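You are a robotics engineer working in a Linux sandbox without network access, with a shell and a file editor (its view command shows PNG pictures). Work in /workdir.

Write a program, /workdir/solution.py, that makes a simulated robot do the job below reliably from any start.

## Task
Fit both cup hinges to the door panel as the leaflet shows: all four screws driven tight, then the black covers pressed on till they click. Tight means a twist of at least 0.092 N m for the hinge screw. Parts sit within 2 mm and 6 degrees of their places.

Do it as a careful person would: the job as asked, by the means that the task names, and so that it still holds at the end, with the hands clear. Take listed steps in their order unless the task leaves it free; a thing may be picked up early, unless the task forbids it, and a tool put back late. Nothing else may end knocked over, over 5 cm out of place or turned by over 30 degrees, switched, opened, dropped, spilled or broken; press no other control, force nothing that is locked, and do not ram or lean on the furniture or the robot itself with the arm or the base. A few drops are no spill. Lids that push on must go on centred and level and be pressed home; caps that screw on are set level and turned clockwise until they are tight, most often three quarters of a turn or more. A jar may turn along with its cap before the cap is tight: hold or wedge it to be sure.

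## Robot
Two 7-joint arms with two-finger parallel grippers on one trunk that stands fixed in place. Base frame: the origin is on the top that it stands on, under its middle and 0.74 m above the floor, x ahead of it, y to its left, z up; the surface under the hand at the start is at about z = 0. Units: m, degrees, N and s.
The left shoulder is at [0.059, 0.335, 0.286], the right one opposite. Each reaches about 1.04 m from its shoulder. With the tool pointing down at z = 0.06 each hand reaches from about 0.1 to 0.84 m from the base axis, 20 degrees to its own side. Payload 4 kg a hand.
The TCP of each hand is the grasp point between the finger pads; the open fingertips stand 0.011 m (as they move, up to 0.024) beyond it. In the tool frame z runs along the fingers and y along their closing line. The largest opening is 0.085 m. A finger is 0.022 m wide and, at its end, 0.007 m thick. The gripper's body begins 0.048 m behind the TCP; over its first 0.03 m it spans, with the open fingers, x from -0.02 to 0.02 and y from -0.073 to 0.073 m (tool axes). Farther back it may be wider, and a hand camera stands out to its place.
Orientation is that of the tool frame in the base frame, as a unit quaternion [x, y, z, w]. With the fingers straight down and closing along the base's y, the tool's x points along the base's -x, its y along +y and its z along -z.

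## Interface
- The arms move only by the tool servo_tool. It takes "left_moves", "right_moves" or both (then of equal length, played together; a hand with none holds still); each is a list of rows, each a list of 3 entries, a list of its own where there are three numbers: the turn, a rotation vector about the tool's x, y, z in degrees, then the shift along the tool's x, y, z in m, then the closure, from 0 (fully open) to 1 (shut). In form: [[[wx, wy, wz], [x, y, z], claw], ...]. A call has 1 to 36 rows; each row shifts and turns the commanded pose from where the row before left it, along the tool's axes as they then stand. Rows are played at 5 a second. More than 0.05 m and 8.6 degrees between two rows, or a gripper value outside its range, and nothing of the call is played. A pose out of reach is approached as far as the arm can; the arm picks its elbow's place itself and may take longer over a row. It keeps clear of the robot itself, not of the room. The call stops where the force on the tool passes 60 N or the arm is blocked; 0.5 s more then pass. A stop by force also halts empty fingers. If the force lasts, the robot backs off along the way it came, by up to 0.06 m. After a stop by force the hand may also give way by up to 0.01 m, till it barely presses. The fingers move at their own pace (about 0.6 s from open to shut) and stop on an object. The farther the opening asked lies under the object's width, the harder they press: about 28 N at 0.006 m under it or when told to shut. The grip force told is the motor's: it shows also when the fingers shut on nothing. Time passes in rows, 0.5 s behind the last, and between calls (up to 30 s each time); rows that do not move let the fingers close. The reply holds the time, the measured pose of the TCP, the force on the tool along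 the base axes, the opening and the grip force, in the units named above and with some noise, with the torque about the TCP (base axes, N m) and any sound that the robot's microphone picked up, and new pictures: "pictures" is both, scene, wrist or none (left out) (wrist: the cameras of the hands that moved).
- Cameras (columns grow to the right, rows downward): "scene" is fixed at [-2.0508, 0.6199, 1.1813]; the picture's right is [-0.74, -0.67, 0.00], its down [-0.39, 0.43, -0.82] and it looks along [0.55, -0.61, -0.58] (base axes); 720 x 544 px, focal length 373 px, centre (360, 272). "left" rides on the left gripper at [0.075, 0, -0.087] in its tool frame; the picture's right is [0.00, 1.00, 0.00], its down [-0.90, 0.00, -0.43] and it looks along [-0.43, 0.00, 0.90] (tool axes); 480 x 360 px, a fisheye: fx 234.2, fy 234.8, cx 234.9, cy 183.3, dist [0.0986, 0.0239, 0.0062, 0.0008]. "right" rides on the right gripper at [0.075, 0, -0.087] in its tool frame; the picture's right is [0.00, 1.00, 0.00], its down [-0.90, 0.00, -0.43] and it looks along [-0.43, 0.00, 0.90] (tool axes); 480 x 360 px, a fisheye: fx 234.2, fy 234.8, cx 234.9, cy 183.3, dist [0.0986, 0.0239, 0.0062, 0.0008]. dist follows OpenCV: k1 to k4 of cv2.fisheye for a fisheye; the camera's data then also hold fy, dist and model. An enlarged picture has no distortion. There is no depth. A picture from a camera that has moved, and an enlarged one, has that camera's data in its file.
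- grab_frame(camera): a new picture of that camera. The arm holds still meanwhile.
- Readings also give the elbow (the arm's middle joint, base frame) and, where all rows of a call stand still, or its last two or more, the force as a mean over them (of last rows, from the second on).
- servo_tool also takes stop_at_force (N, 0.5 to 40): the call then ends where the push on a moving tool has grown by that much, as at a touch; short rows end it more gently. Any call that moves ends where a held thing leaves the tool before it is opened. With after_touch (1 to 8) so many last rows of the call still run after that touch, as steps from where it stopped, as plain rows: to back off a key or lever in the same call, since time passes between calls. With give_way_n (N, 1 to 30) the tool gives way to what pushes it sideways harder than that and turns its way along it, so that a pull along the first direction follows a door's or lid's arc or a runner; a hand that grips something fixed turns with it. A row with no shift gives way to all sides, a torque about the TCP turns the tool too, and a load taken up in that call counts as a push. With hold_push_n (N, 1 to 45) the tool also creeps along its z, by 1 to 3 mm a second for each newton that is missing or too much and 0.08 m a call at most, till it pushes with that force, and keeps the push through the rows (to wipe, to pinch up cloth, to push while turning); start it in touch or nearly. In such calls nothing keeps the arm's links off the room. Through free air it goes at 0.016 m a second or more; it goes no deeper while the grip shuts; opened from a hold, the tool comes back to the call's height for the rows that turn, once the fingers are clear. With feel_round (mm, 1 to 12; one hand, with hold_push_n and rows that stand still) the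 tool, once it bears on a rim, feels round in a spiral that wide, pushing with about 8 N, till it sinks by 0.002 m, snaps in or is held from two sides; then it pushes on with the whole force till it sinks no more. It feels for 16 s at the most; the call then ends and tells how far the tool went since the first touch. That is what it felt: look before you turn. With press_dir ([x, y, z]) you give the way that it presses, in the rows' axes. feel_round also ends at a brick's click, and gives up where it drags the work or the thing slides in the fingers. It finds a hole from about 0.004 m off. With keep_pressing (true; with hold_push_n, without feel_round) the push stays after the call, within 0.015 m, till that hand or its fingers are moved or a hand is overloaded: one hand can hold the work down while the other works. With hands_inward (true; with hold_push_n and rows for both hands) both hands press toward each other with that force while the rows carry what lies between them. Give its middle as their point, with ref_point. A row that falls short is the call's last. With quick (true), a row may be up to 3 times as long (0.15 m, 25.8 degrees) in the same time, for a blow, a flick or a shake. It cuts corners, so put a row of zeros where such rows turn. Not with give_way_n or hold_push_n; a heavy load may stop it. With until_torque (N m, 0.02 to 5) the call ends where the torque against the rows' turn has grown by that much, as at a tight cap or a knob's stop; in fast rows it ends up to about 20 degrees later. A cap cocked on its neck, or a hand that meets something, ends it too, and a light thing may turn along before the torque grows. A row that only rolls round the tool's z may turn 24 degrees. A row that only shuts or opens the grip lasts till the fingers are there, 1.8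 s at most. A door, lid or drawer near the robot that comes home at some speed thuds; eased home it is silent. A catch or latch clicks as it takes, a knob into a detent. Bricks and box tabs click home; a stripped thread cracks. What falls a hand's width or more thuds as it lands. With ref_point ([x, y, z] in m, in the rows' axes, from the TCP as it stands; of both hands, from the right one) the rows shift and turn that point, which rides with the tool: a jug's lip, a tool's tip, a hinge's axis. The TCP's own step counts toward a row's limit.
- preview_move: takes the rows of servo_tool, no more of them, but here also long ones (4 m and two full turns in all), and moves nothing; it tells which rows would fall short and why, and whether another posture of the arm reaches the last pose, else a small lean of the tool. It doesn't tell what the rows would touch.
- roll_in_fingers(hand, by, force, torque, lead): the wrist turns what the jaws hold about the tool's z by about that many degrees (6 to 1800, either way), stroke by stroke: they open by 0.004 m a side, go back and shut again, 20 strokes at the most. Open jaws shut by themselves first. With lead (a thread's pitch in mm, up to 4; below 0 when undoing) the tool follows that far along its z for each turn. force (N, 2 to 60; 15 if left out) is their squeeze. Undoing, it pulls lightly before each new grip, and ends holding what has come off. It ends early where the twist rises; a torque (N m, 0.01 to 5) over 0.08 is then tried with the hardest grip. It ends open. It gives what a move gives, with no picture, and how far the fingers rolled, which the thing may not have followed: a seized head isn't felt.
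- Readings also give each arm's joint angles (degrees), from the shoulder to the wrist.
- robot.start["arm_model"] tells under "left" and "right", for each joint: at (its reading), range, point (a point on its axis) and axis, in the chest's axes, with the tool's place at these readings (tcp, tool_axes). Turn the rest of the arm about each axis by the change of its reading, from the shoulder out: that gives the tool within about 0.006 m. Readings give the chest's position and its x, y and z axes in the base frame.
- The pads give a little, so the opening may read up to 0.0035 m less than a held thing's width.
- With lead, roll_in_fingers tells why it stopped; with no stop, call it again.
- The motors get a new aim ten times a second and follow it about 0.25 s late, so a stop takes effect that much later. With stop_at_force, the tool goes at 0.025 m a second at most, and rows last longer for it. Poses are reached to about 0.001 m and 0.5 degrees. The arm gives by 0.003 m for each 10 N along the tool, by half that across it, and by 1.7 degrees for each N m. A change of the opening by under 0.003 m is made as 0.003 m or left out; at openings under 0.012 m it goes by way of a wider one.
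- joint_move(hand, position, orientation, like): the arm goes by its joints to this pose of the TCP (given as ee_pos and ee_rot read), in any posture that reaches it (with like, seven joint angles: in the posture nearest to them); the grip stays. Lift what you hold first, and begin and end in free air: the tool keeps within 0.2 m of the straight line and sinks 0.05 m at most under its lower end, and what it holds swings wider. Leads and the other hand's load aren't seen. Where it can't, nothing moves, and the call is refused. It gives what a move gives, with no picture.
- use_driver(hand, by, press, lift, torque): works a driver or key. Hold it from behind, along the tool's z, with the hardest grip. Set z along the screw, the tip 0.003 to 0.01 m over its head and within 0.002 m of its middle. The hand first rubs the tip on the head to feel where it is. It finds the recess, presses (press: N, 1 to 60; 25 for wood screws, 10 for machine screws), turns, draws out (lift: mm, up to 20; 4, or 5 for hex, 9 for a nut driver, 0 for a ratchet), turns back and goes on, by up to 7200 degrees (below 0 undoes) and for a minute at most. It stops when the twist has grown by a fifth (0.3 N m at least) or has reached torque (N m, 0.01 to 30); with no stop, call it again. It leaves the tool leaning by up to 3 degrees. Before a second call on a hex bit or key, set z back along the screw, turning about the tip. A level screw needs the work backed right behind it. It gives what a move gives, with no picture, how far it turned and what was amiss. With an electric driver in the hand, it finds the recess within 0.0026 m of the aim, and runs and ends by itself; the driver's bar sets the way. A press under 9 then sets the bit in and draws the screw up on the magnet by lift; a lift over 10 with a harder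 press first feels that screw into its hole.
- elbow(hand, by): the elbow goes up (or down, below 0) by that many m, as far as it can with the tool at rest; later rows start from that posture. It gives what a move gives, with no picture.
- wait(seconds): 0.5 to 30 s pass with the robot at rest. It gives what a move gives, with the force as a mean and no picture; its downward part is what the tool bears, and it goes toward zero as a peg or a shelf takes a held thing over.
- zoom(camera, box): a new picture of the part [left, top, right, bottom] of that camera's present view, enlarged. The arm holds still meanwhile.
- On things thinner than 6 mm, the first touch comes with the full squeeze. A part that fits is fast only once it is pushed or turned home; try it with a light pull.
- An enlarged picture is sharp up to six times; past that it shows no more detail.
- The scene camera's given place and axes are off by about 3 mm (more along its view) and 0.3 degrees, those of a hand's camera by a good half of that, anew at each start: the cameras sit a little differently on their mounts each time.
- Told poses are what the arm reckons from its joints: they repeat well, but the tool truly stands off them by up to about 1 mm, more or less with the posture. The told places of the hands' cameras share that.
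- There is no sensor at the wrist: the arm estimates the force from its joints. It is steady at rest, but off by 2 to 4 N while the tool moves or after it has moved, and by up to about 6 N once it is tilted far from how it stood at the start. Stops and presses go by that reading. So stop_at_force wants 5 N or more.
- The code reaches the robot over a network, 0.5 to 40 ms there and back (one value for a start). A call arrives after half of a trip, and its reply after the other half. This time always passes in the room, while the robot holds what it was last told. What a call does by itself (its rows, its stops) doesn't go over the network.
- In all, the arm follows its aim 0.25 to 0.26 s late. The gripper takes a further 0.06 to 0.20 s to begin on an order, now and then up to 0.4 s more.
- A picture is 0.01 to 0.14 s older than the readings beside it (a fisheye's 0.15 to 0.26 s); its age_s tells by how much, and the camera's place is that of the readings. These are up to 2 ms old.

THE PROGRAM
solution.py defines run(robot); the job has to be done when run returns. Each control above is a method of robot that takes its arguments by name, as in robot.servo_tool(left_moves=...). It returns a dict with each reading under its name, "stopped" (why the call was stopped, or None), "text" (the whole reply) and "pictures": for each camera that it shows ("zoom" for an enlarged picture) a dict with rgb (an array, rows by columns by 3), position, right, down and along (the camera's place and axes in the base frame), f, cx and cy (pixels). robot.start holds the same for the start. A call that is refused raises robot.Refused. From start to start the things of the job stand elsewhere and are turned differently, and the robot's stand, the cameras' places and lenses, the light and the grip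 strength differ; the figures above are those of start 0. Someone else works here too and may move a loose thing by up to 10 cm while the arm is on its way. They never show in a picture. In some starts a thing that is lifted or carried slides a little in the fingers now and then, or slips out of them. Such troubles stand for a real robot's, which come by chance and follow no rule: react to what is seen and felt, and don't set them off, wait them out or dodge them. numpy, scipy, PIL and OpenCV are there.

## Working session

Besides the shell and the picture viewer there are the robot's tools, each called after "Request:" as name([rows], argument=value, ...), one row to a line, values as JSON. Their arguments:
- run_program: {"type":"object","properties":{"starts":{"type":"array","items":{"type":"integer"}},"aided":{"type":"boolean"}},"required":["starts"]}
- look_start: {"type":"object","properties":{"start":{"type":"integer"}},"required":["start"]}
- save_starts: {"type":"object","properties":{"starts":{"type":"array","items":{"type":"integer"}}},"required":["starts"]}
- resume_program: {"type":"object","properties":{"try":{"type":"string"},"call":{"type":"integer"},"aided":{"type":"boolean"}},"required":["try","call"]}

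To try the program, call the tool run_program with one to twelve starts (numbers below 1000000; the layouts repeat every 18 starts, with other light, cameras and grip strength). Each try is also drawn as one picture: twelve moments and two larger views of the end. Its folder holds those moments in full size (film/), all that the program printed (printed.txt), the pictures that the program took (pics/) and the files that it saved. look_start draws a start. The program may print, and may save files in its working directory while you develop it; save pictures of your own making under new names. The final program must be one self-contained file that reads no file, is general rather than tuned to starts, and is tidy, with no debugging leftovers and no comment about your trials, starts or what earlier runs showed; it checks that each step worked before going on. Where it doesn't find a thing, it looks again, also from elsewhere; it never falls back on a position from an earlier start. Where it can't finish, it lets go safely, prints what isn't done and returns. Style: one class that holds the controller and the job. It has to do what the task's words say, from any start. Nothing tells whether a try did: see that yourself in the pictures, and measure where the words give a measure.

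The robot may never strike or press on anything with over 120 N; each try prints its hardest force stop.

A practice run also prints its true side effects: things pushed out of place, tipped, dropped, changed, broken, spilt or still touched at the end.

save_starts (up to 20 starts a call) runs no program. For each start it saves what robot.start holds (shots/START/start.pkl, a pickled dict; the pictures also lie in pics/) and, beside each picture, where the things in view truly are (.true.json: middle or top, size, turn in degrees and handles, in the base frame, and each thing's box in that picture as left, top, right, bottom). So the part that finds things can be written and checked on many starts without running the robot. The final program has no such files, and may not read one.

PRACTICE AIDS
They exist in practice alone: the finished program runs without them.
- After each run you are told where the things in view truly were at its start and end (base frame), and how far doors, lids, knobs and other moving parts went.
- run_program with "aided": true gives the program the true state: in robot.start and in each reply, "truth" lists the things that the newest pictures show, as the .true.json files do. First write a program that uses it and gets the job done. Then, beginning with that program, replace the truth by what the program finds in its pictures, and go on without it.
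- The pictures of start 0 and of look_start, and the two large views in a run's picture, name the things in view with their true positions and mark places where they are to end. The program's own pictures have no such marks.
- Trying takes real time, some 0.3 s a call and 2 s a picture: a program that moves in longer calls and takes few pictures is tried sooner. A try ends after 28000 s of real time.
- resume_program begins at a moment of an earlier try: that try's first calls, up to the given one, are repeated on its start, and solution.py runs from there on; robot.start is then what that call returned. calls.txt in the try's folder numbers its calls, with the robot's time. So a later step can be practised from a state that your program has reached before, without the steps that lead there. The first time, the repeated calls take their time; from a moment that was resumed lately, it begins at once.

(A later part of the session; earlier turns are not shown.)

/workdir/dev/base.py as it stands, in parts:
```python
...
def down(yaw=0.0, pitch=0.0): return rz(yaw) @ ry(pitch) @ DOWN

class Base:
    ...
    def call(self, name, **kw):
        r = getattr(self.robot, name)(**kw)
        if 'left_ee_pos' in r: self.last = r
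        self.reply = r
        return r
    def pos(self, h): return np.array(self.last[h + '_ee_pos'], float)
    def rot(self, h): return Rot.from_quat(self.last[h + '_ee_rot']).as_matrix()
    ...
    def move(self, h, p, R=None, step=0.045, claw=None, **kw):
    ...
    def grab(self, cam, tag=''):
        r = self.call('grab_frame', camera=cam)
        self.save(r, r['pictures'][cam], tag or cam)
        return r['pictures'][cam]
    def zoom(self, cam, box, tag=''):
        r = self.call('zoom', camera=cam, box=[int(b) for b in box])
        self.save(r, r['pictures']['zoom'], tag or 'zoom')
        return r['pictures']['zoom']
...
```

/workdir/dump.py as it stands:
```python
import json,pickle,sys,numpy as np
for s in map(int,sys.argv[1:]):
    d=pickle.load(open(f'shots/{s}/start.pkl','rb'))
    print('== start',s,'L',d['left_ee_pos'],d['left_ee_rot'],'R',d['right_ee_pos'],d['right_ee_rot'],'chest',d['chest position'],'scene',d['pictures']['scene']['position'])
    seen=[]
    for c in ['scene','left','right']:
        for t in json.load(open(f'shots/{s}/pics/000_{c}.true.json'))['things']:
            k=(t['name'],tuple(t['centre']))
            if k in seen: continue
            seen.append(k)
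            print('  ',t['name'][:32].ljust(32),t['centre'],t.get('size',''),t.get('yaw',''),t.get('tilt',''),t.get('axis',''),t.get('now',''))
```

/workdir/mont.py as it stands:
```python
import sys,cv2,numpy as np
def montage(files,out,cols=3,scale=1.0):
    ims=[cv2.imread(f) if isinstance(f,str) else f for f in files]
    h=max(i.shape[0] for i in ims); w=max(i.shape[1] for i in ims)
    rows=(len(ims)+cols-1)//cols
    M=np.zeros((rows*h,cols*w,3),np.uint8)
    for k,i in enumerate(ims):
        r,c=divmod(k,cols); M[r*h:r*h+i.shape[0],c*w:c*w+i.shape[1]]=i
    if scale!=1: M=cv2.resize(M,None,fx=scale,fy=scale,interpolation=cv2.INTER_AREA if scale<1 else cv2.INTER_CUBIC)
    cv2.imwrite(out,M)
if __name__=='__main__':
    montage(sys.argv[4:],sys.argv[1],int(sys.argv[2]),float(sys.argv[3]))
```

View /workdir/pics/m1.png

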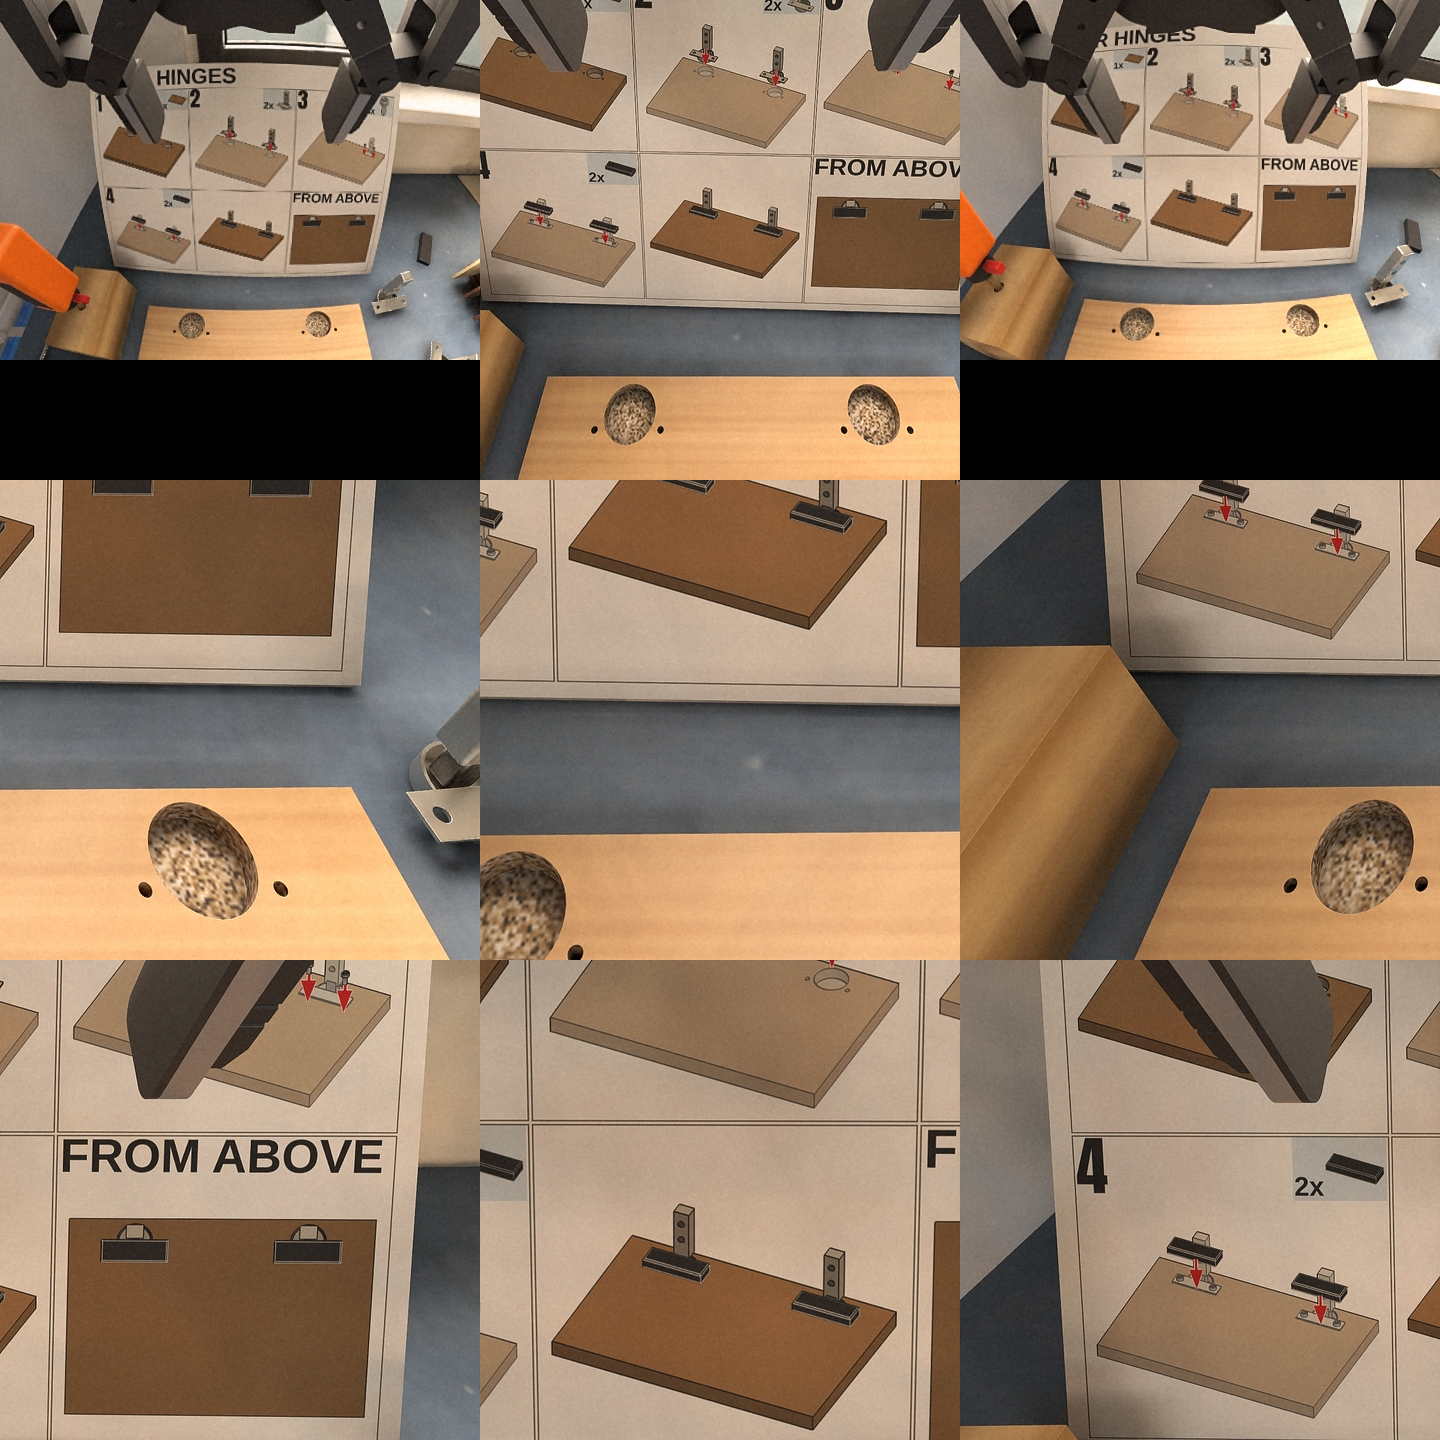

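View /workdir/pics/m2.png

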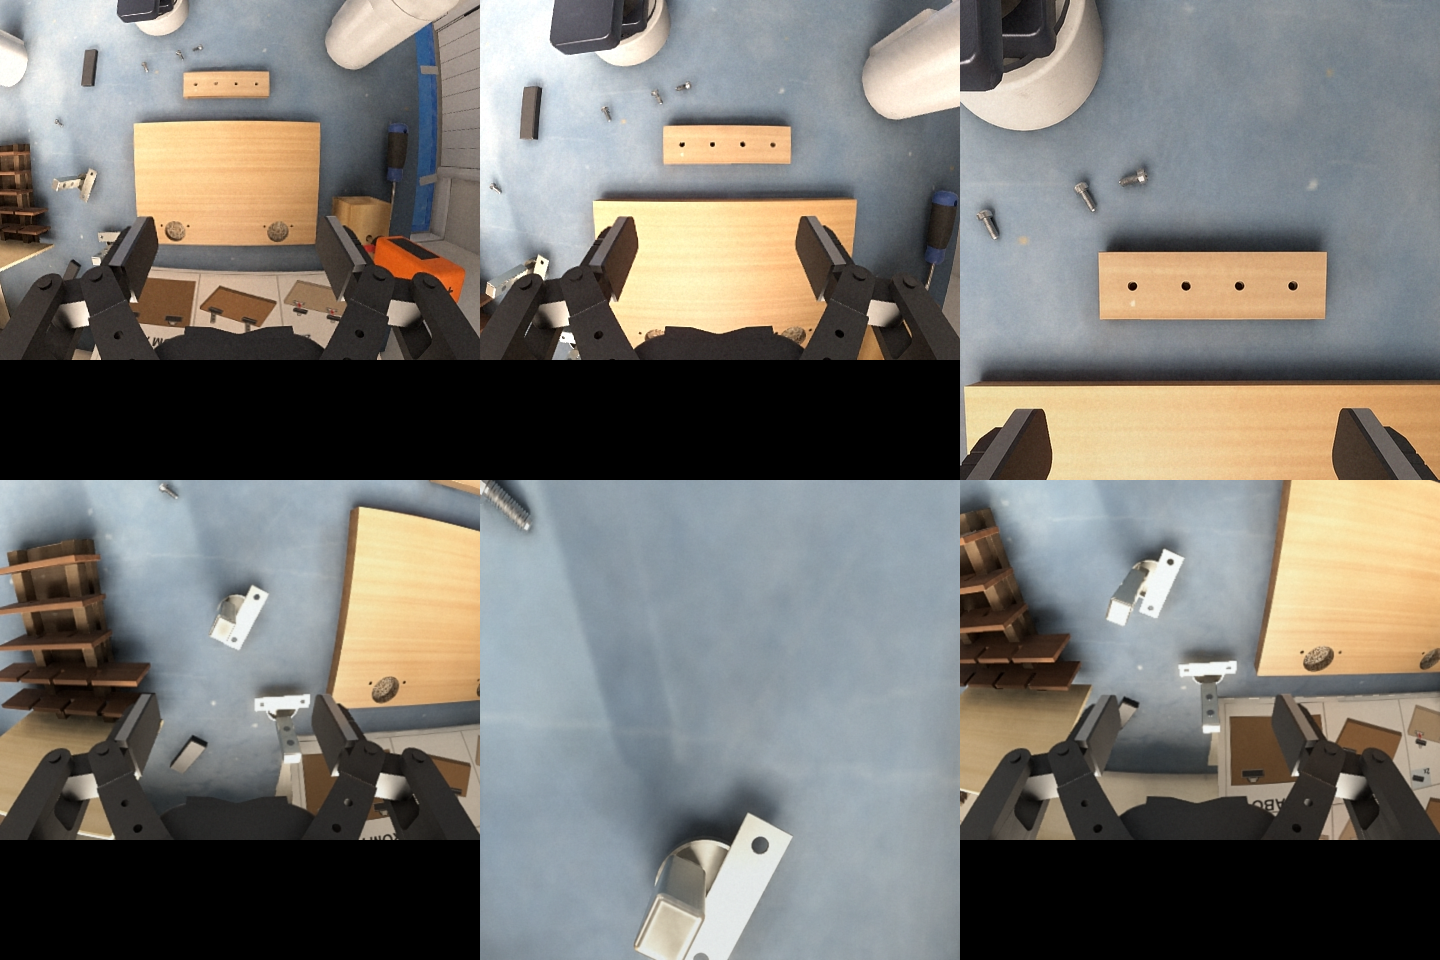

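View /workdir/runs/003_start0/film.png

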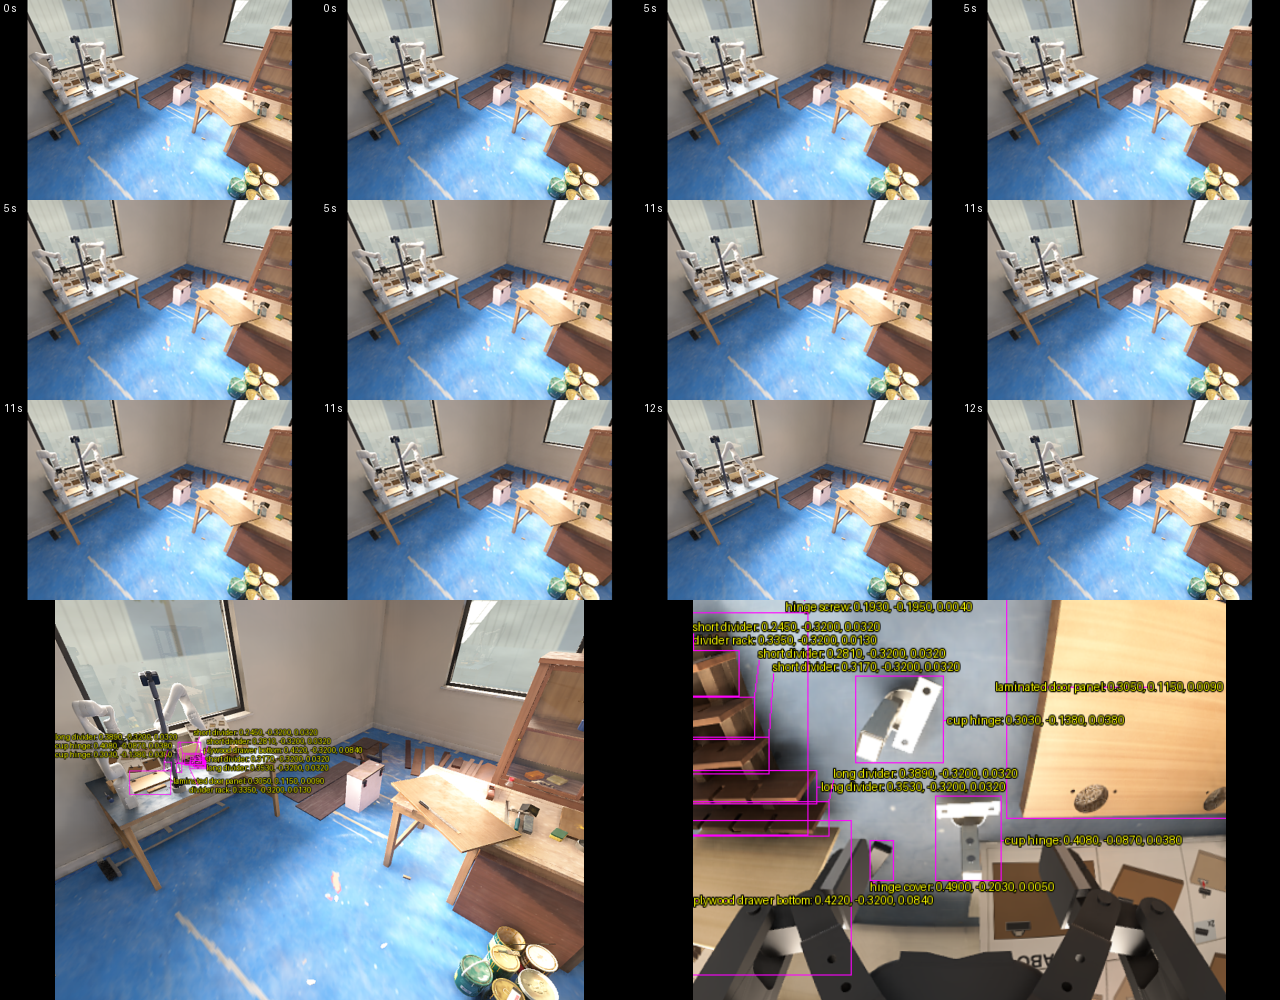

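```bash
cd /workdir; cat >> dev/base.py <<'E'

    def campose(self, h):
        R, p = self.rot(h), self.pos(h)
        return p + R @ self.cam_p[h], R @ self.cam_R[h]
    def init_cams(self):
        self.cam_p, self.cam_R, self.lens = {}, {}, {}
        for h in ('left', 'right'):
            c = self.robot.start['pictures'][h]
            self.lens[h] = c
            R, p = self.rot(h), self.pos(h)
            self.cam_p[h] = R.T @ (np.array(c['position']) - p)
            self.cam_R[h] = R.T @ np.array([c['right'], c['down'], c['along']]).T
    def fish(self, h, xy):
        c = self.lens[h]
        r = np.hypot(*xy); t = np.arctan(r); k = c['dist']
        td = t * (1 + k[0] * t**2 + k[1] * t**4 + k[2] * t**6 + k[3] * t**8)
        s = td / max(r, 1e-9)
        return np.array([c['cx'] + c['f'] * xy[0] * s, c['cy'] + c['fy'] * xy[1] * s])
    def look(self, h, point, half, tag=''):
        p, R = self.campose(h)
        q = R.T @ (np.array(point) - p)
        c = q[:2] / q[2]; a = half / q[2]
        pts = np.array([self.fish(h, c + a * np.array(d)) for d in ((1, 0), (-1, 0), (0, 1), (0, -1))])
        lo, hi = pts.min(0), pts.max(0)
        box = [max(0, lo[0]), max(0, lo[1]), min(480, hi[0]), min(360, hi[1])]
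        return self.zoom(h, box, tag)
    def view_from(self, h, point, dist, R, off=-10):
        """puts the camera so that the point lies off degrees from its axis"""
        Rc = R @ self.cam_R[h]
        d = Rc @ np.array([0, np.sin(np.radians(off)), np.cos(np.radians(off))])
        return self.move(h, np.array(point) - dist * d - R @ self.cam_p[h], R)
E
cat > dev/e2.py <<'E'
def run(robot):
    b = Base(robot); b.init_cams()
    print(b.cam_p, b.cam_R)
    # driver
    b.move('left', [0.35, 0.2, 0.33])
    b.view_from('left', [0.38, 0.333, 0.15], 0.30, down(90, -20), off=-12)
    b.grab('left'); b.look('left', [0.38, 0.333, 0.13], 0.12, 'drv')
    b.move('left', [0.25, 0.25, 0.33], down(0, 0))
    b.view_from('left', [0.38, 0.333, 0.13], 0.28, down(0, -35), off=-12)
    b.grab('left'); b.look('left', [0.38, 0.333, 0.13], 0.12, 'drv')
    b.move('left', [0.25, 0.2, 0.3], down(0, 0))
    # strip
    b.view_from('left', [0.15, 0.14, 0.012], 0.15, down(0, 12), off=-13)
    b.look('left', [0.15, 0.14, 0.012], 0.07, 'strip')
    b.look('left', [0.15, 0.15, 0.012], 0.02, 'strip')
    b.view_from('left', [0.38, 0.21, 0.018], 0.15, down(0, 12), off=-13)
    b.look('left', [0.38, 0.21, 0.018], 0.035, 'cup')
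    b.move('left', [0.25, 0.25, 0.3], down(0, 0))
    # screw
    b.move('right', [0.27, -0.19, 0.31])
    b.view_from('right', [0.193, -0.195, 0.004], 0.14, down(0, 12), off=-13)
    b.look('right', [0.193, -0.195, 0.004], 0.015, 'screw')
    b.move('right', [0.27, -0.19, 0.15], down(0, 0))
    b.view_from('right', [0.098, -0.13, 0.005], 0.15, down(0, 12), off=-13)
    b.look('right', [0.098, -0.13, 0.005], 0.04, 'cover')
    b.grab('right')
    b.move('right', [0.3, -0.1, 0.25], down(0, 0))
    b.view_from('right', [0.408, -0.087, 0.02], 0.2, down(0, 12), off=-13)
    b.look('right', [0.408, -0.087, 0.02], 0.04, 'hinge')
    b.move('right', [0.3, -0.1, 0.2], down(0, 0))
    b.view_from('right', [0.408, -0.087, 0.035], 0.19, down(0, -40), off=-10)
    b.look('right', [0.408, -0.087, 0.035], 0.05, 'hinge')
    b.look('right', [0.303, -0.138, 0.035], 0.05, 'hinge')
    b.move('right', [0.3, -0.1, 0.2], down(0, 0))
    b.move('left', [0.3, 0.15, 0.3], down(-90, 0))
    b.move('right', [0.3, -0.3, 0.35], down(0, 0))
    b.view_from('left', [0.408, -0.087, 0.035], 0.21, down(-90, -45), off=-10)
    b.look('left', [0.408, -0.087, 0.035], 0.05, 'hinge')
    b.look('left', [0.303, -0.138, 0.035], 0.05, 'hinge')
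    b.look('left', [0.49, -0.203, 0.005], 0.04, 'cover')
    b.grab('left')
E
cat dev/base.py dev/e2.py > solution.py
cat > show.py <<'E'
import sys,glob,cv2,os
from mont import montage
runs=sorted(glob.glob('runs/*'),key=os.path.getmtime)
run=[r for r in runs if os.path.basename(r).startswith(sys.argv[1])][-1] if sys.argv[1]!='last' else sorted(runs)[-1]
f=sorted(glob.glob(run+'/v*.png'))
a=int(sys.argv[2]) if len(sys.argv)>2 else 0
b=int(sys.argv[3]) if len(sys.argv)>3 else 999
cols=int(sys.argv[4]) if len(sys.argv)>4 else 4
sc=float(sys.argv[5]) if len(sys.argv)>5 else 1
ims=[]
for x in f[a:b]:
    i=cv2.imread(x); cv2.putText(i,os.path.basename(x)[:-4],(3,14),0,0.5,(0,255,255),1); ims.append(i)
montage(ims,'pics/m1.png',cols,sc); print(run,len(f))
E
```

```text
(no output)
```

Request:
run_program(starts=[0])

```text
start 0: the program ran to its end; ended at 40 s after 37 calls; force stops 0; side effects: none; picture: runs/004_start0/film.png
truly, at the start (base frame, m): laminated door panel middle [0.305, 0.115, 0.009], turned -90.0 degrees; cup hinge middle [0.303, -0.138, 0.038], turned 154.0 degrees; cup hinge middle [0.408, -0.087, 0.038], turned -86.0 degrees; hinge screw middle [0.079, 0.067, 0.004], turned -77.0 degrees; hinge screw middle [0.193, -0.195, 0.004], turned 51.0 degrees; hinge screw middle [0.107, -0.022, 0.003], turned 76.0 degrees; hinge screw middle [0.091, 0.038, 0.003], turned 84.0 degrees; hinge cover middle [0.098, -0.13, 0.005], turned 176.0 degrees; hinge cover middle [0.49, -0.203, 0.005], turned 146.0 degrees; door hinges leaflet middle [0.556, 0.133, 0.133], turned -92.0 degrees; electric cross screwdriver middle [0.38, 0.332, 0.159], turned 0.0 degrees; plywood drawer bottom middle [0.422, -0.32, 0.084], turned -90.0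 degrees; way bar (green end pushed in: it drives in; red: o middle [0.38, 0.327, 0.108], slid to 0.005 (shut -0.005, open 0.005); electric cross screwdriver shaft middle [0.38, 0.333, 0.055], turned to -0.0 degrees (shut 0.0, open 360.0); tool block middle [0.38, 0.333, 0.035], turned 0.0 degrees; long divider middle [0.389, -0.32, 0.032], turned -90.0 degrees
truly, at the end (base frame, m): laminated door panel middle [0.305, 0.115, 0.009], turned -90.0 degrees; cup hinge middle [0.303, -0.138, 0.038], turned 154.0 degrees; cup hinge middle [0.408, -0.087, 0.038], turned -86.0 degrees; hinge screw middle [0.079, 0.067, 0.004], turned -77.0 degrees; hinge screw middle [0.193, -0.195, 0.004], turned 51.0 degrees; hinge screw middle [0.107, -0.022, 0.003], turned 76.0 degrees; hinge screw middle [0.091, 0.038, 0.003], turned 84.0 degrees; hinge cover middle [0.098, -0.13, 0.005], turned 176.0 degrees; hinge cover middle [0.49, -0.203, 0.005], turned 146.0 degrees; door hinges leaflet middle [0.556, 0.133, 0.133], turned -92.0 degrees; plywood drawer bottom middle [0.422, -0.32, 0.084], turned -90.0 degrees; short divider middle [0.317, -0.32, 0.032], turned -90.0 degrees; short divider middle [0.281, -0.32, 0.032], turned -90.0 degrees; long divider middle [0.389, -0.32, 0.032], turned -90.0 degrees; screw block middle [0.145, 0.115, 0.008], turned -90.0 degrees; short divider middle [0.245, -0.32, 0.032], turned -90.0 degrees
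truly, parts that move: way bar (green end pushed in: it drives in; red: o slides from -5 (shut) to 5 (open) mm: 5 at the start, 5 to 5 on the way, 5 at the end; electric cross screwdriver shaft turns from 0 (shut) to 360 (open) degrees: -0 at the start, -0 to -0 on the way, -0 at the end
 left [0.25 0.2  0.3 ] err [ 0.  -0.1 -0.8] [ 0.34 -0.34  0.34] F [0.9, 0.5, 0.1] stop None t 10.4 J [22.7, -9.6, -9.7, 116.4, -1.2, 72.9, 147.7]
move left [0.2035 0.1403 0.0615] err [-0.8 -0.  -0.2] [-0.1   0.17  0.13] F [-0.3, 1.3, 0.0] stop None t 12.2 J [30.0, 27.4, -15.5, 135.7, -3.4, 26.5, 138.7]
move left [0.4335 0.2103 0.0675] err [ 0.7 -1.1  0.8] [-0.15 -0.07 -0.33] F [0.3, -0.2, -0.2] stop None t 14.1 J [8.3, 38.7, -10.3, 103.3, 3.7, 49.9, 160.7]
move left [0.25 0.25 0.3 ] err [-0.7 -0.2 -0.5] [ 0.   -0.11  0.  ] F [0.1, 0.5, -1.3] stop None t 16.1 J [6.6, -13.4, -11.9, 118.9, -2.8, 74.1, 162.5]
move right [ 0.27 -0.19  0.31] err [-0.3 -1.  -1. ] [-0.11 -0.23  0.  ] F [-0.4, 0.2, 0.1] stop None t 17.8 J [-58.8, 21.1, -113.8, 111.3, 19.9, 78.3, 119.3]
move right [ 0.2472 -0.1946  0.0426] err [-0.8  0.8  0.7] [0.13 0.52 0.1 ] F [0.1, 0.3, 0.9] stop None t 19.5 J [-8.2, 42.4, -51.1, 134.5, 44.7, 35.5, 101.7]
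move right [ 0.27 -0.19  0.15] err [-0.6  0.1 -0.1] [ 0.   -0.46 -0.11] F [-1.5, 0.0, -0.4] stop None t 20.7 J [-24.7, 21.6, -72.6, 132.3, 30.2, 44.9, 110.9]
move right [ 0.1521 -0.1296  0.0536] err [-0.3 -0.3  1.1] [-0.23  0.06  0.02] F [0.2, 0.3, 1.0] stop None t 22.2 J [15.6, 37.1, -50.0, 139.8, 40.6, 26.8, 81.0]
move right [ 0.3  -0.1   0.25] err [ 0.2 -0.9 -0.1] [0.34 0.34 0.23] F [-1.5, 0.0, -1.3] stop None t 23.9 J [-14.5, 23.0, -76.6, 108.4, 23.8, 67.8, 109.8]
move right [ 0.4617 -0.0867  0.1186] err [ 1.5 -1.1  1.5] [-0.02 -0.41 -0.23] F [0.3, 1.2, 0.8] stop None t 26.2 J [-2.1, 54.0, -57.5, 84.6, 36.7, 73.4, 120.3]
move right [ 0.3 -0.1  0.2] err [-0.6  0.4 -0.2] [-0.11  0.   -0.11] F [1.6, 0.9, -0.1] stop None t 28.0 J [-8.1, 26.3, -70.2, 114.3, 28.9, 59.7, 104.3]
move right [ 0.3654 -0.0867  0.1239] err [ 0.3  0.5 -0.5] [ 0.25  0.12 -0.03] F [-0.8, 0.0, -2.4] stop None t 30.9 J [37.7, 31.7, -37.5, 138.0, 94.0, 55.1, 25.8]
move right [ 0.3 -0.1  0.2] err [0.7 0.8 0.3] [-0.11 -0.23  0.  ] F [0.7, -0.4, -0.3] stop None t 32.9 J [-9.1, 28.2, -73.3, 114.2, 31.5, 61.0, 101.4]
move left [0.3  0.15 0.3 ] err [ 0.4 -0.3  0. ] [-0.    0.16 -0.16] F [0.0, -0.1, 0.9] stop None t 36.6 J [152.5, -46.4, 63.5, 109.0, 40.4, 94.6, 175.7]
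move right [ 0.3  -0.3   0.35] err [ 0.  -0.7 -0.5] [ 0.46 -0.11  0.11] F [0.1, 1.2, 0.7] stop None t 38.4 J [-73.3, 33.8, -122.1, 106.0, 27.9, 92.7, 128.0]
move left [ 0.4083 -0.0184  0.1297] err [ 0.4  0.4 -0.5] [ 0.36 -0.22  0.09] F [0.2, -0.6, 1.6] stop None t 40.3 J [153.5, -89.1, 79.8, 122.0, 89.3, 53.8, 172.5]
```

```bash
cd /workdir; head -c 1800 runs/004_start0/printed.txt; python3 show.py 004 0 16 4
```

```text
{'left': array([ 0.0744271 , -0.00035097, -0.08694903]), 'right': array([ 0.07512485, -0.0004    , -0.08765042])} {'left': array([[ 2.99594801e-04, -9.02863790e-01, -4.29896477e-01],
       [ 1.00000260e+00,  1.95136210e-04,  2.38403523e-04],
       [-2.02599595e-04, -4.29895136e-01,  9.02861596e-01]]), 'right': array([[-4.00999199e-04, -9.03060995e-01, -4.29594739e-01],
       [ 1.00000000e+00, -6.00000000e-04,  2.00000000e-04],
       [-4.99199001e-04, -4.29594739e-01,  9.03060995e-01]])}
move left [0.35 0.2  0.33] err [-0.3 -1.5 -0.4] [ 0.   -0.34  0.11] F [0.9, -1.1, 0.0] stop None t 1.6 J [-26.1, 4.1, -53.3, 99.9, 3.6, 77.3, 152.0]
move left [0.3797 0.2673 0.344 ] err [0.7 1.  0.8] [-0.04  0.08  0.01] F [1.2, 0.4, -1.4] stop None t 4.5 J [-8.5, 11.1, -43.3, 93.8, 23.8, 90.3, 52.5]
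move left [0.25 0.25 0.33] err [-0.4 -0.3  0.1] [ 0.    0.23 -0.23] F [0.6, -0.4, 0.8] stop None t 7.4 J [-9.9, -15.3, -22.8, 113.5, -5.9, 80.9, 169.1]
move left [0.2813 0.3333 0.2871] err [ 0.2 -0.1  0.2] [-0.18  0.34 -0.18] F [-0.6, 0.2, -0.2] stop None t 8.9 J [8.5, -38.6, 3.7, 142.1, 7.2, 42.0, 171.4]
move left [0.25 0.2  0.3 ] err [ 0.  -0.1 -0.8] [ 0.34 -0.34  0.34] F [0.9, 0.5, 0.1] stop None t 10.4 J [22.7, -9.6, -9.7, 116.4, -1.2, 72.9, 147.7]
move left [0.2035 0.1403 0.0615] err [-0.8 -0.  -0.2] [-0.1   0.17  0.13] F [-0.3, 1.3, 0.0] stop None t 12.2 J [30.0, 27.4, -15.5, 135.7, -3.4, 26.5, 138.7]
move left [0.4335 0.2103 0.0675] err [ 0.7 -1.1  0.8] [-0.15 -0.07 -0.33] F [0.3, -0.2, -0.2] stop None t 14.1 J [8.3, 38.7, -10.3, 103.3, 3.7, 49.9, 160.7]
move left [0.25 0.25 0.3 ] err [-0.7 -0.2 -0.5] [ 0.   -0.11  0.  ] F [0.1, 0.5, -1.3] stop None t 16.1 J [6.6, -13.4, -11.9, 118.9, -2.8, 74.1, 162.5]
move right [ 0.27 -0.19  0.31] err [-0.3 -1.  -1. ] [-0.11 -0.23  0.  ] F [-0.4runs/004_start0 17
```

View /workdir/pics/m1.png

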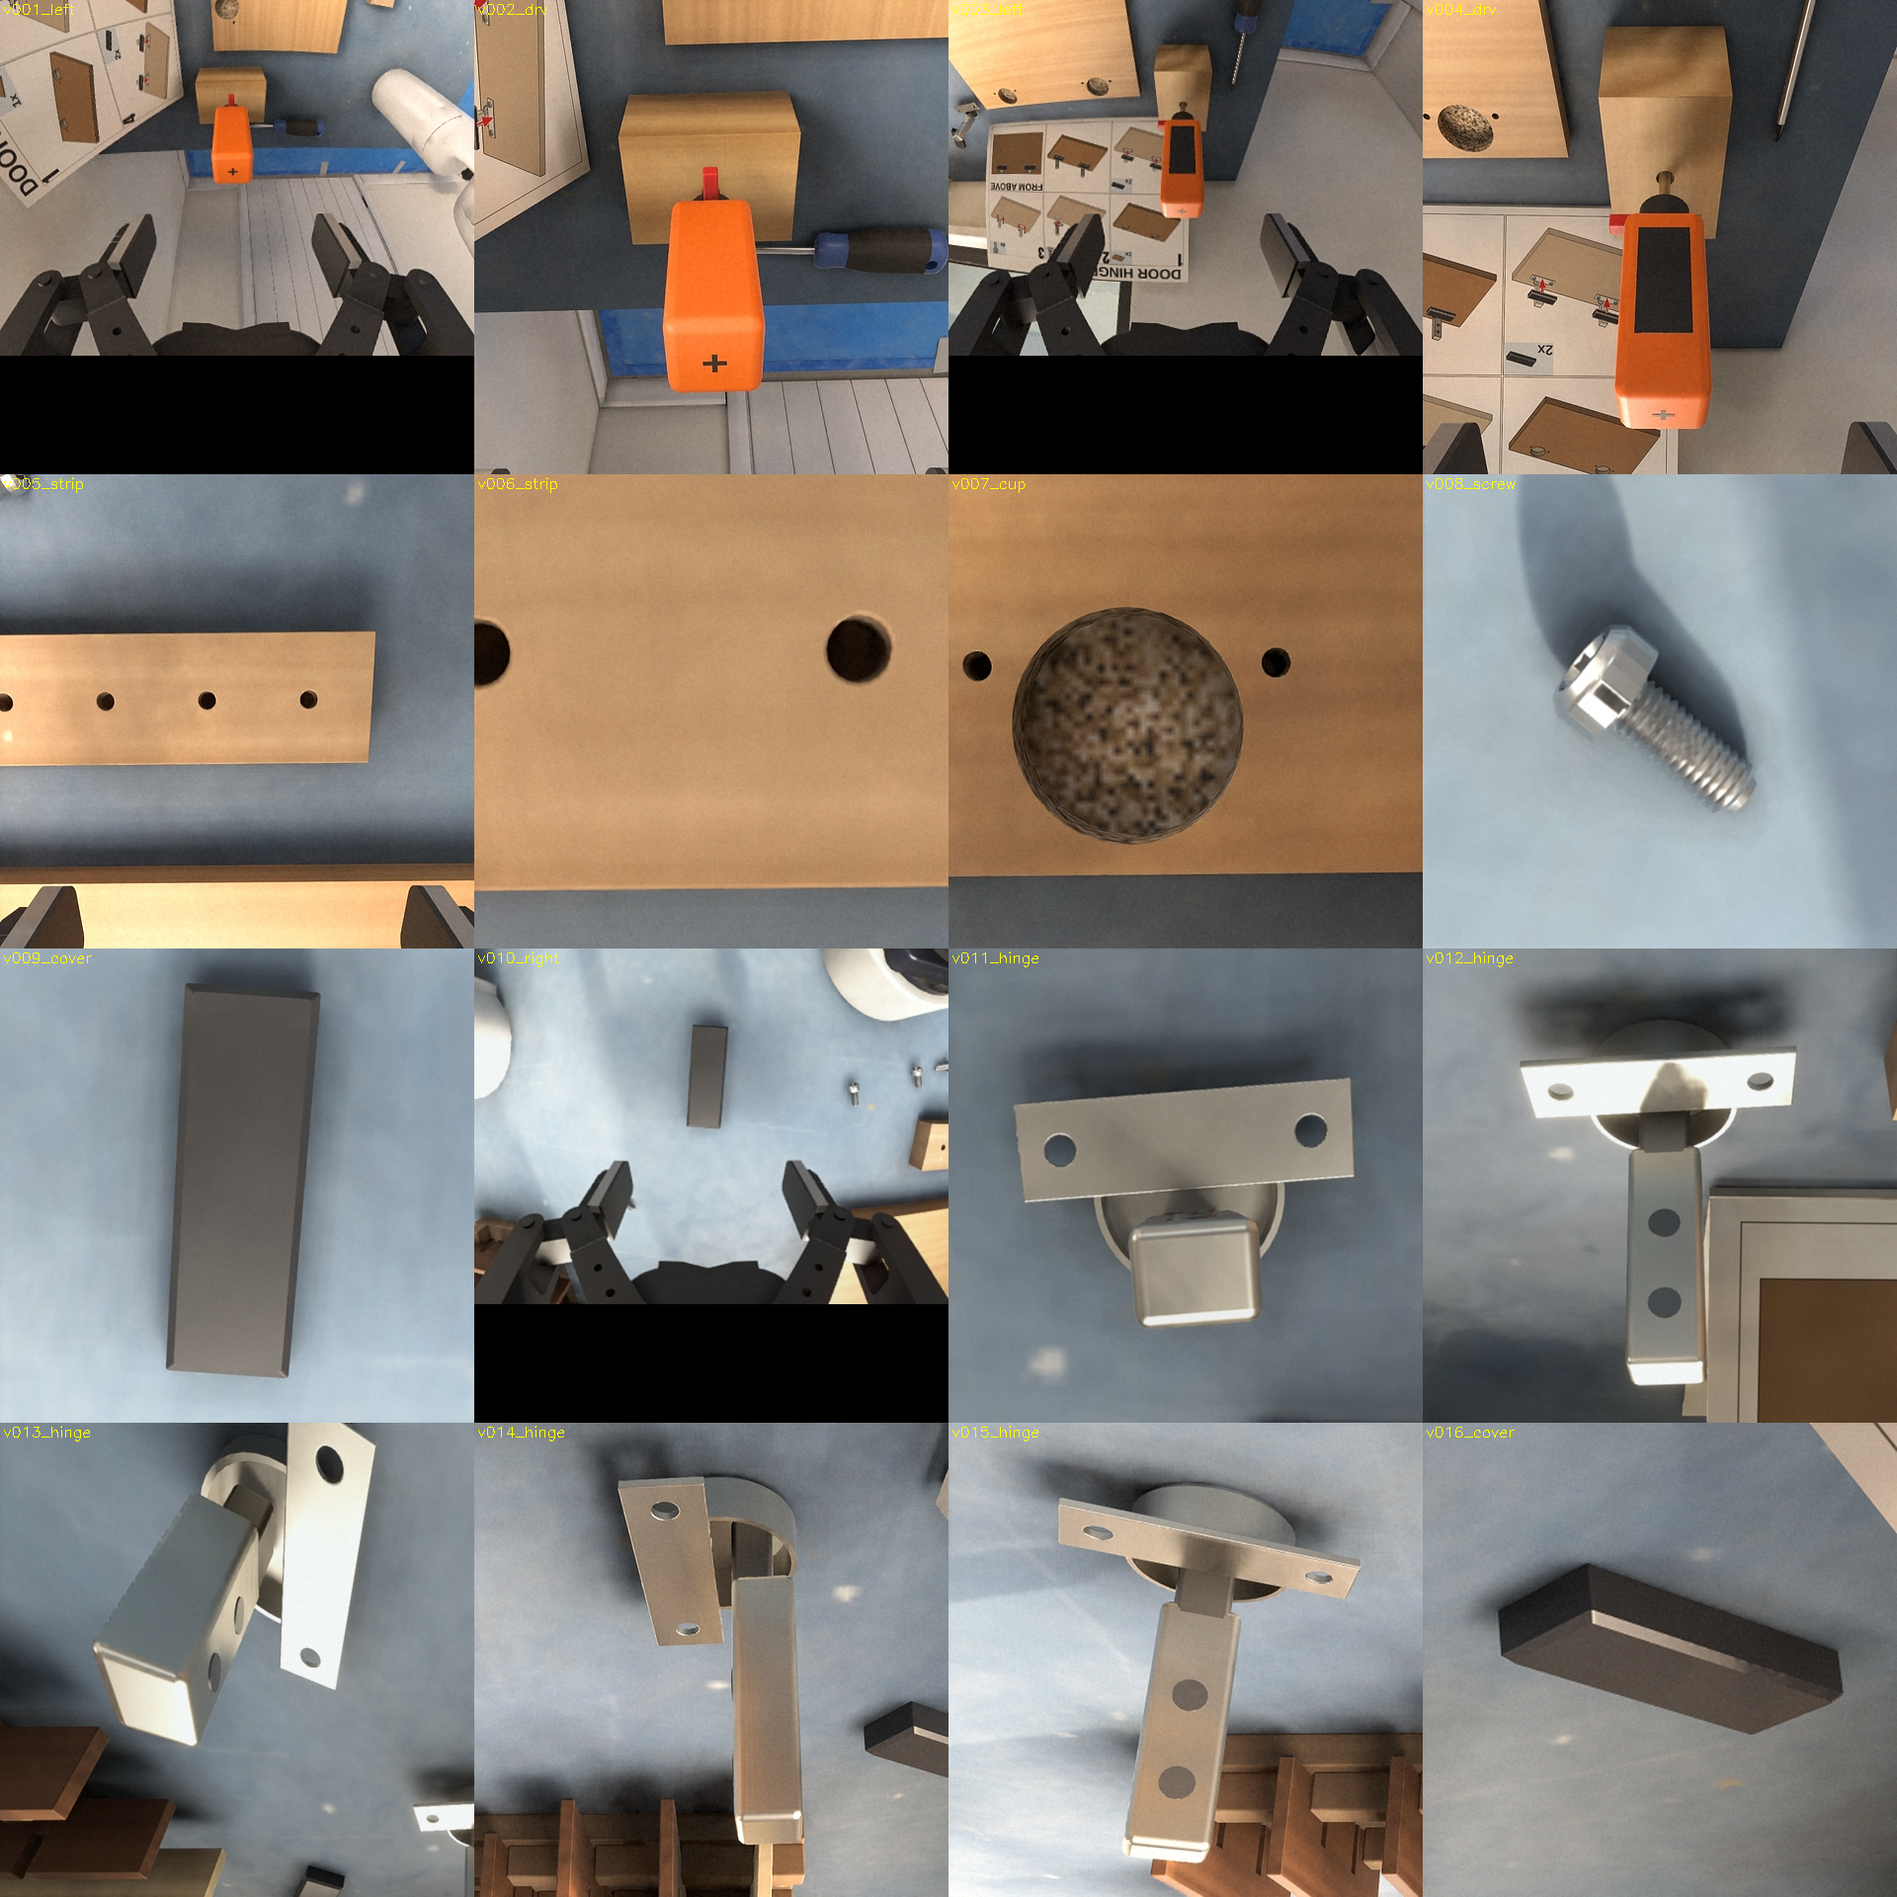

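```bash
cd /workdir; cat > geo.py <<'E'
import pickle,glob,numpy as np,cv2
np.set_printoptions(precision=4,suppress=True,linewidth=160)
def load(run,n):
    f=glob.glob(f'runs/{run}*/v{n:03d}_*.pkl')[0]
    return pickle.load(open(f,'rb'))['pic']
def ray(p,u,v):
    x=(u-p['cx'])/p['f']; y=(v-p['cy'])/p.get('fy',p['f'])
    if 'dist' in p:
        td=np.hypot(x,y); t=td; k=p['dist']
        for _ in range(20): t=td/(1+k[0]*t**2+k[1]*t**4+k[2]*t**6+k[3]*t**8)
        s=np.tan(t)/td; x*=s;y*=s
    d=x*np.array(p['right'])+y*np.array(p['down'])+np.array(p['along'])
    return np.array(p['position']),d/np.linalg.norm(d)
def onz(p,u,v,z):
    o,d=ray(p,u,v); return o+d*(z-o[2])/d[2]
def tri(*obs):
    A=np.zeros((3,3));b=np.zeros(3);rs=[ray(*o) for o in obs]
    for o,d in rs:
        M=np.eye(3)-np.outer(d,d);A+=M;b+=M@o
    x=np.linalg.solve(A,b)
    return x,[round(1000*np.linalg.norm(np.cross(x-o,d)),2) for o,d in rs]
def proj(p,X):
    q=np.array([p['right'],p['down'],p['along']])@(np.array(X)-p['position'])
    return np.array([p['cx']+p['f']*q[0]/q[2],p['cy']+p['f']*q[1]/q[2]])
E
python3 - <<'E'
from geo import *
p=load('004',7)
def circ(p,z,thr,seed):
    g=p['rgb'].astype(float)[...,0]
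    m=(cv2.GaussianBlur(g,(0,0),1)<thr).astype(np.uint8)
    n,l=cv2.connectedComponents(m); k=l[seed[1],seed[0]]
    c=max(cv2.findContours((l==k).astype(np.uint8),0,1)[0],key=len)[:,0]
    P=np.array([onz(p,u,v,z) for u,v in c])[:,:2]
    A=np.c_[2*P,np.ones(len(P))];s=np.linalg.lstsq(A,(P**2).sum(1),rcond=None)[0]
    return s[:2],2*np.sqrt(s[2]+s[:2]@s[:2])
a=circ(p,.018,110,(29,193));b=circ(p,.018,110,(331,190));print(a,b,np.linalg.norm(a[0]-b[0]))
print('cup',onz(p,65,254,.018),onz(p,298,254,.018),onz(p,181,135,.018),onz(p,183,373,.018),'edge',onz(p,181,404,.018))
p=load('004',5)
for s in [(107,230),(209,229),(312,228)]: print(circ(p,.016,120,s))
print('strip',onz(p,379,160,.016),onz(p,373,291,.016),onz(p,5,163,.016),onz(p,5,294,.016))
p=load('004',6);print(circ(p,.016,130,(388,176)))
p=load('004',8)
print('screw',[onz(p,u,v,z) for u,v,z in [(135,225,.0045),(195,153,.0045),(240,185,.0045),(180,268,.0045),(336,310,.002),(312,342,.002),(228,213,.0035),(200,255,.0035)]])
p=load('004',9)
print('cover',[onz(p,u,v,.0095) for u,v in [(188,35),(324,46),(292,434),(168,426)]])
p=load('004',11)
for z in (.0115,.013):
  print('flange',[onz(p,u,v,z) for u,v in [(67,158),(406,131),(410,230),(78,256),(113,204),(367,184)]])
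p12,p14,p15,p13=load('004',12),load('004',14),load('004',15),load('004',13)
print('hole',tri((p,113,204),(p12,139,144),(p14,216,209)),tri((p,367,184),(p12,341,134),(p14,193,88)))
print('hole',tri((p,113,204),(p12,139,144)),tri((p,367,184),(p12,341,134)))
print('post top',[onz(p,u,v,.075) for u,v in [(183,285),(317,275),(317,374),(189,383)]])
print('cup',[onz(p,u,v,.011) for u,v in [(147,255),(339,243)]])
p2,p4=load('004',2),load('004',4)
print('cross',tri((p2,243,367),(p4,243,419)))
E
```

```text
(array([0.3728, 0.178 ]), np.float64(0.004250592443059512)) (array([0.3726, 0.2233]), np.float64(0.004383047131616055)) 0.04527776617929194
cup [0.3816 0.183  0.018 ] [0.3818 0.2184 0.018 ] [0.3646 0.201  0.018 ] [0.3998 0.2005 0.018 ] edge [0.4047 0.2001 0.018 ]
(array([0.1454, 0.0987]), np.float64(0.00505197434197065))
(array([0.145 , 0.1304]), np.float64(0.0049939313061739855))
(array([0.1448, 0.162 ]), np.float64(0.004996886579317011))
strip [0.1251 0.1813 0.016 ] [0.1641 0.1821 0.016 ] [0.1261 0.0696 0.016 ] [0.1652 0.065  0.016 ]
(array([0.1448, 0.1622]), np.float64(0.005362136999809098))
screw [array([ 0.1915, -0.2031,  0.0045]), array([ 0.1862, -0.1985,  0.0045]), array([ 0.1885, -0.1951,  0.0045]), array([ 0.1947, -0.1997,  0.0045]), array([ 0.198 , -0.1875,  0.002 ]), array([ 0.2005, -0.1894,  0.002 ]), array([ 0.1906, -0.196 ,  0.0035]), array([ 0.1938, -0.1981,  0.0035])]
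cover [array([ 0.0649, -0.1384,  0.0095]), array([ 0.0665, -0.1166,  0.0095]), array([ 0.1304, -0.1207,  0.0095]), array([ 0.129 , -0.1428,  0.0095])]
flange [array([ 0.3929, -0.1173,  0.0115]), array([ 0.3888, -0.0582,  0.0115]), array([ 0.4054, -0.057 ,  0.0115]), array([ 0.4096, -0.116 ,  0.0115]), array([ 0.4007, -0.1095,  0.0115]), array([ 0.3976, -0.0648,  0.0115])]
flange [array([ 0.393 , -0.1171,  0.013 ]), array([ 0.3889, -0.0584,  0.013 ]), array([ 0.4055, -0.0572,  0.013 ]), array([ 0.4096, -0.1158,  0.013 ]), array([ 0.4007, -0.1093,  0.013 ]), array([ 0.3976, -0.0649,  0.013 ])]
hole (array([ 0.4017, -0.1095,  0.012 ]), [np.float64(0.99), np.float64(0.43), np.float64(0.84)]) (array([ 0.3986, -0.0648,  0.0117]), [np.float64(0.98), np.float64(0.81), np.float64(0.83)])
hole (array([ 0.4007, -0.1094,  0.0133]), [np.float64(0.1), np.float64(0.1)]) (array([ 0.3977, -0.0652,  0.0135]), [np.float64(0.19), np.float64(0.19)])
post top [array([ 0.4124, -0.0944,  0.075 ]), array([ 0.4113, -0.0777,  0.075 ]), array([ 0.4236, -0.0776,  0.075 ]), array([ 0.4247, -0.0939,  0.075 ])]
cup [array([ 0.4095, -0.1037,  0.011 ]), array([ 0.4076, -0.0695,  0.011 ])]
cross (array([0.3805, 0.3326, 0.2281]), [np.float64(2.03), np.float64(2.03)])
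```

```bash
cd /workdir
cat > dev/e3.py <<'E'
def run(robot):
    b = Base(robot); b.init_cams()
    h = 'left'
    b.move(h, [0.3, 0.12, 0.24], down(0, 0))
    for i in range(3): b.move(h, [0.3, 0.12, 0.1], down(0, 0))
    for i in range(2):
        b.call('servo_tool', left_moves=[[[0, 0, 0], [0, 0, 0], 0]]); print('zero', b.pos(h), b.last['left_ee_rot'])
    for i in range(4):
        b.call('servo_tool', left_moves=[[[0, 0, 0], [0.0003, 0, 0], 0]]); print('step', b.pos(h), b.last['left_ee_rot'])
    for c in (0.25, 0.5, 0.7, 0.8, 0.9, 1.0):
        b.call('servo_tool', left_moves=[[[0, 0, 0], [0, 0, 0], c]] * 3); print('claw', c, b.last['left_opening'], b.last['left_finger_force'])
        b.claw[h] = c
        if c in (0.8, 1.0):
            b.grab(h); b.look(h, b.pos(h) + b.rot(h) @ [0, 0, 0.015], 0.025)
    for pitch in (0, 30, 55, -30):
        R = down(-90 if pitch == 55 else 0, pitch) if pitch != 55 else down(90, 55)
        a = np.radians(abs(pitch))
        z = 0.018 + 0.024 * np.cos(a) + 0.011 * np.sin(a)
        b.move(h, [0.3, 0.12, 0.1], R)
        b.move(h, [0.3, 0.12, z + 0.006], R)
        b.move(h, [0.3, 0.12, z - 0.005], R, step=0.001, stop_at_force=5)
        r = b.call('wait', seconds=0.5)
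        print('touch', pitch, 'expected', z, b.pos(h), r['left_force'], r['left_ee_rot'])
        b.move(h, [0.3, 0.12, 0.1], R)
    print(b.reply['text'])
    r = robot.preview_move(left_moves=[[[0, 0, 0], [0, -0.7, 0], 1]])
    print(r)
E
cat dev/base.py dev/e3.py > solution.py
```

```text
(no output)
```

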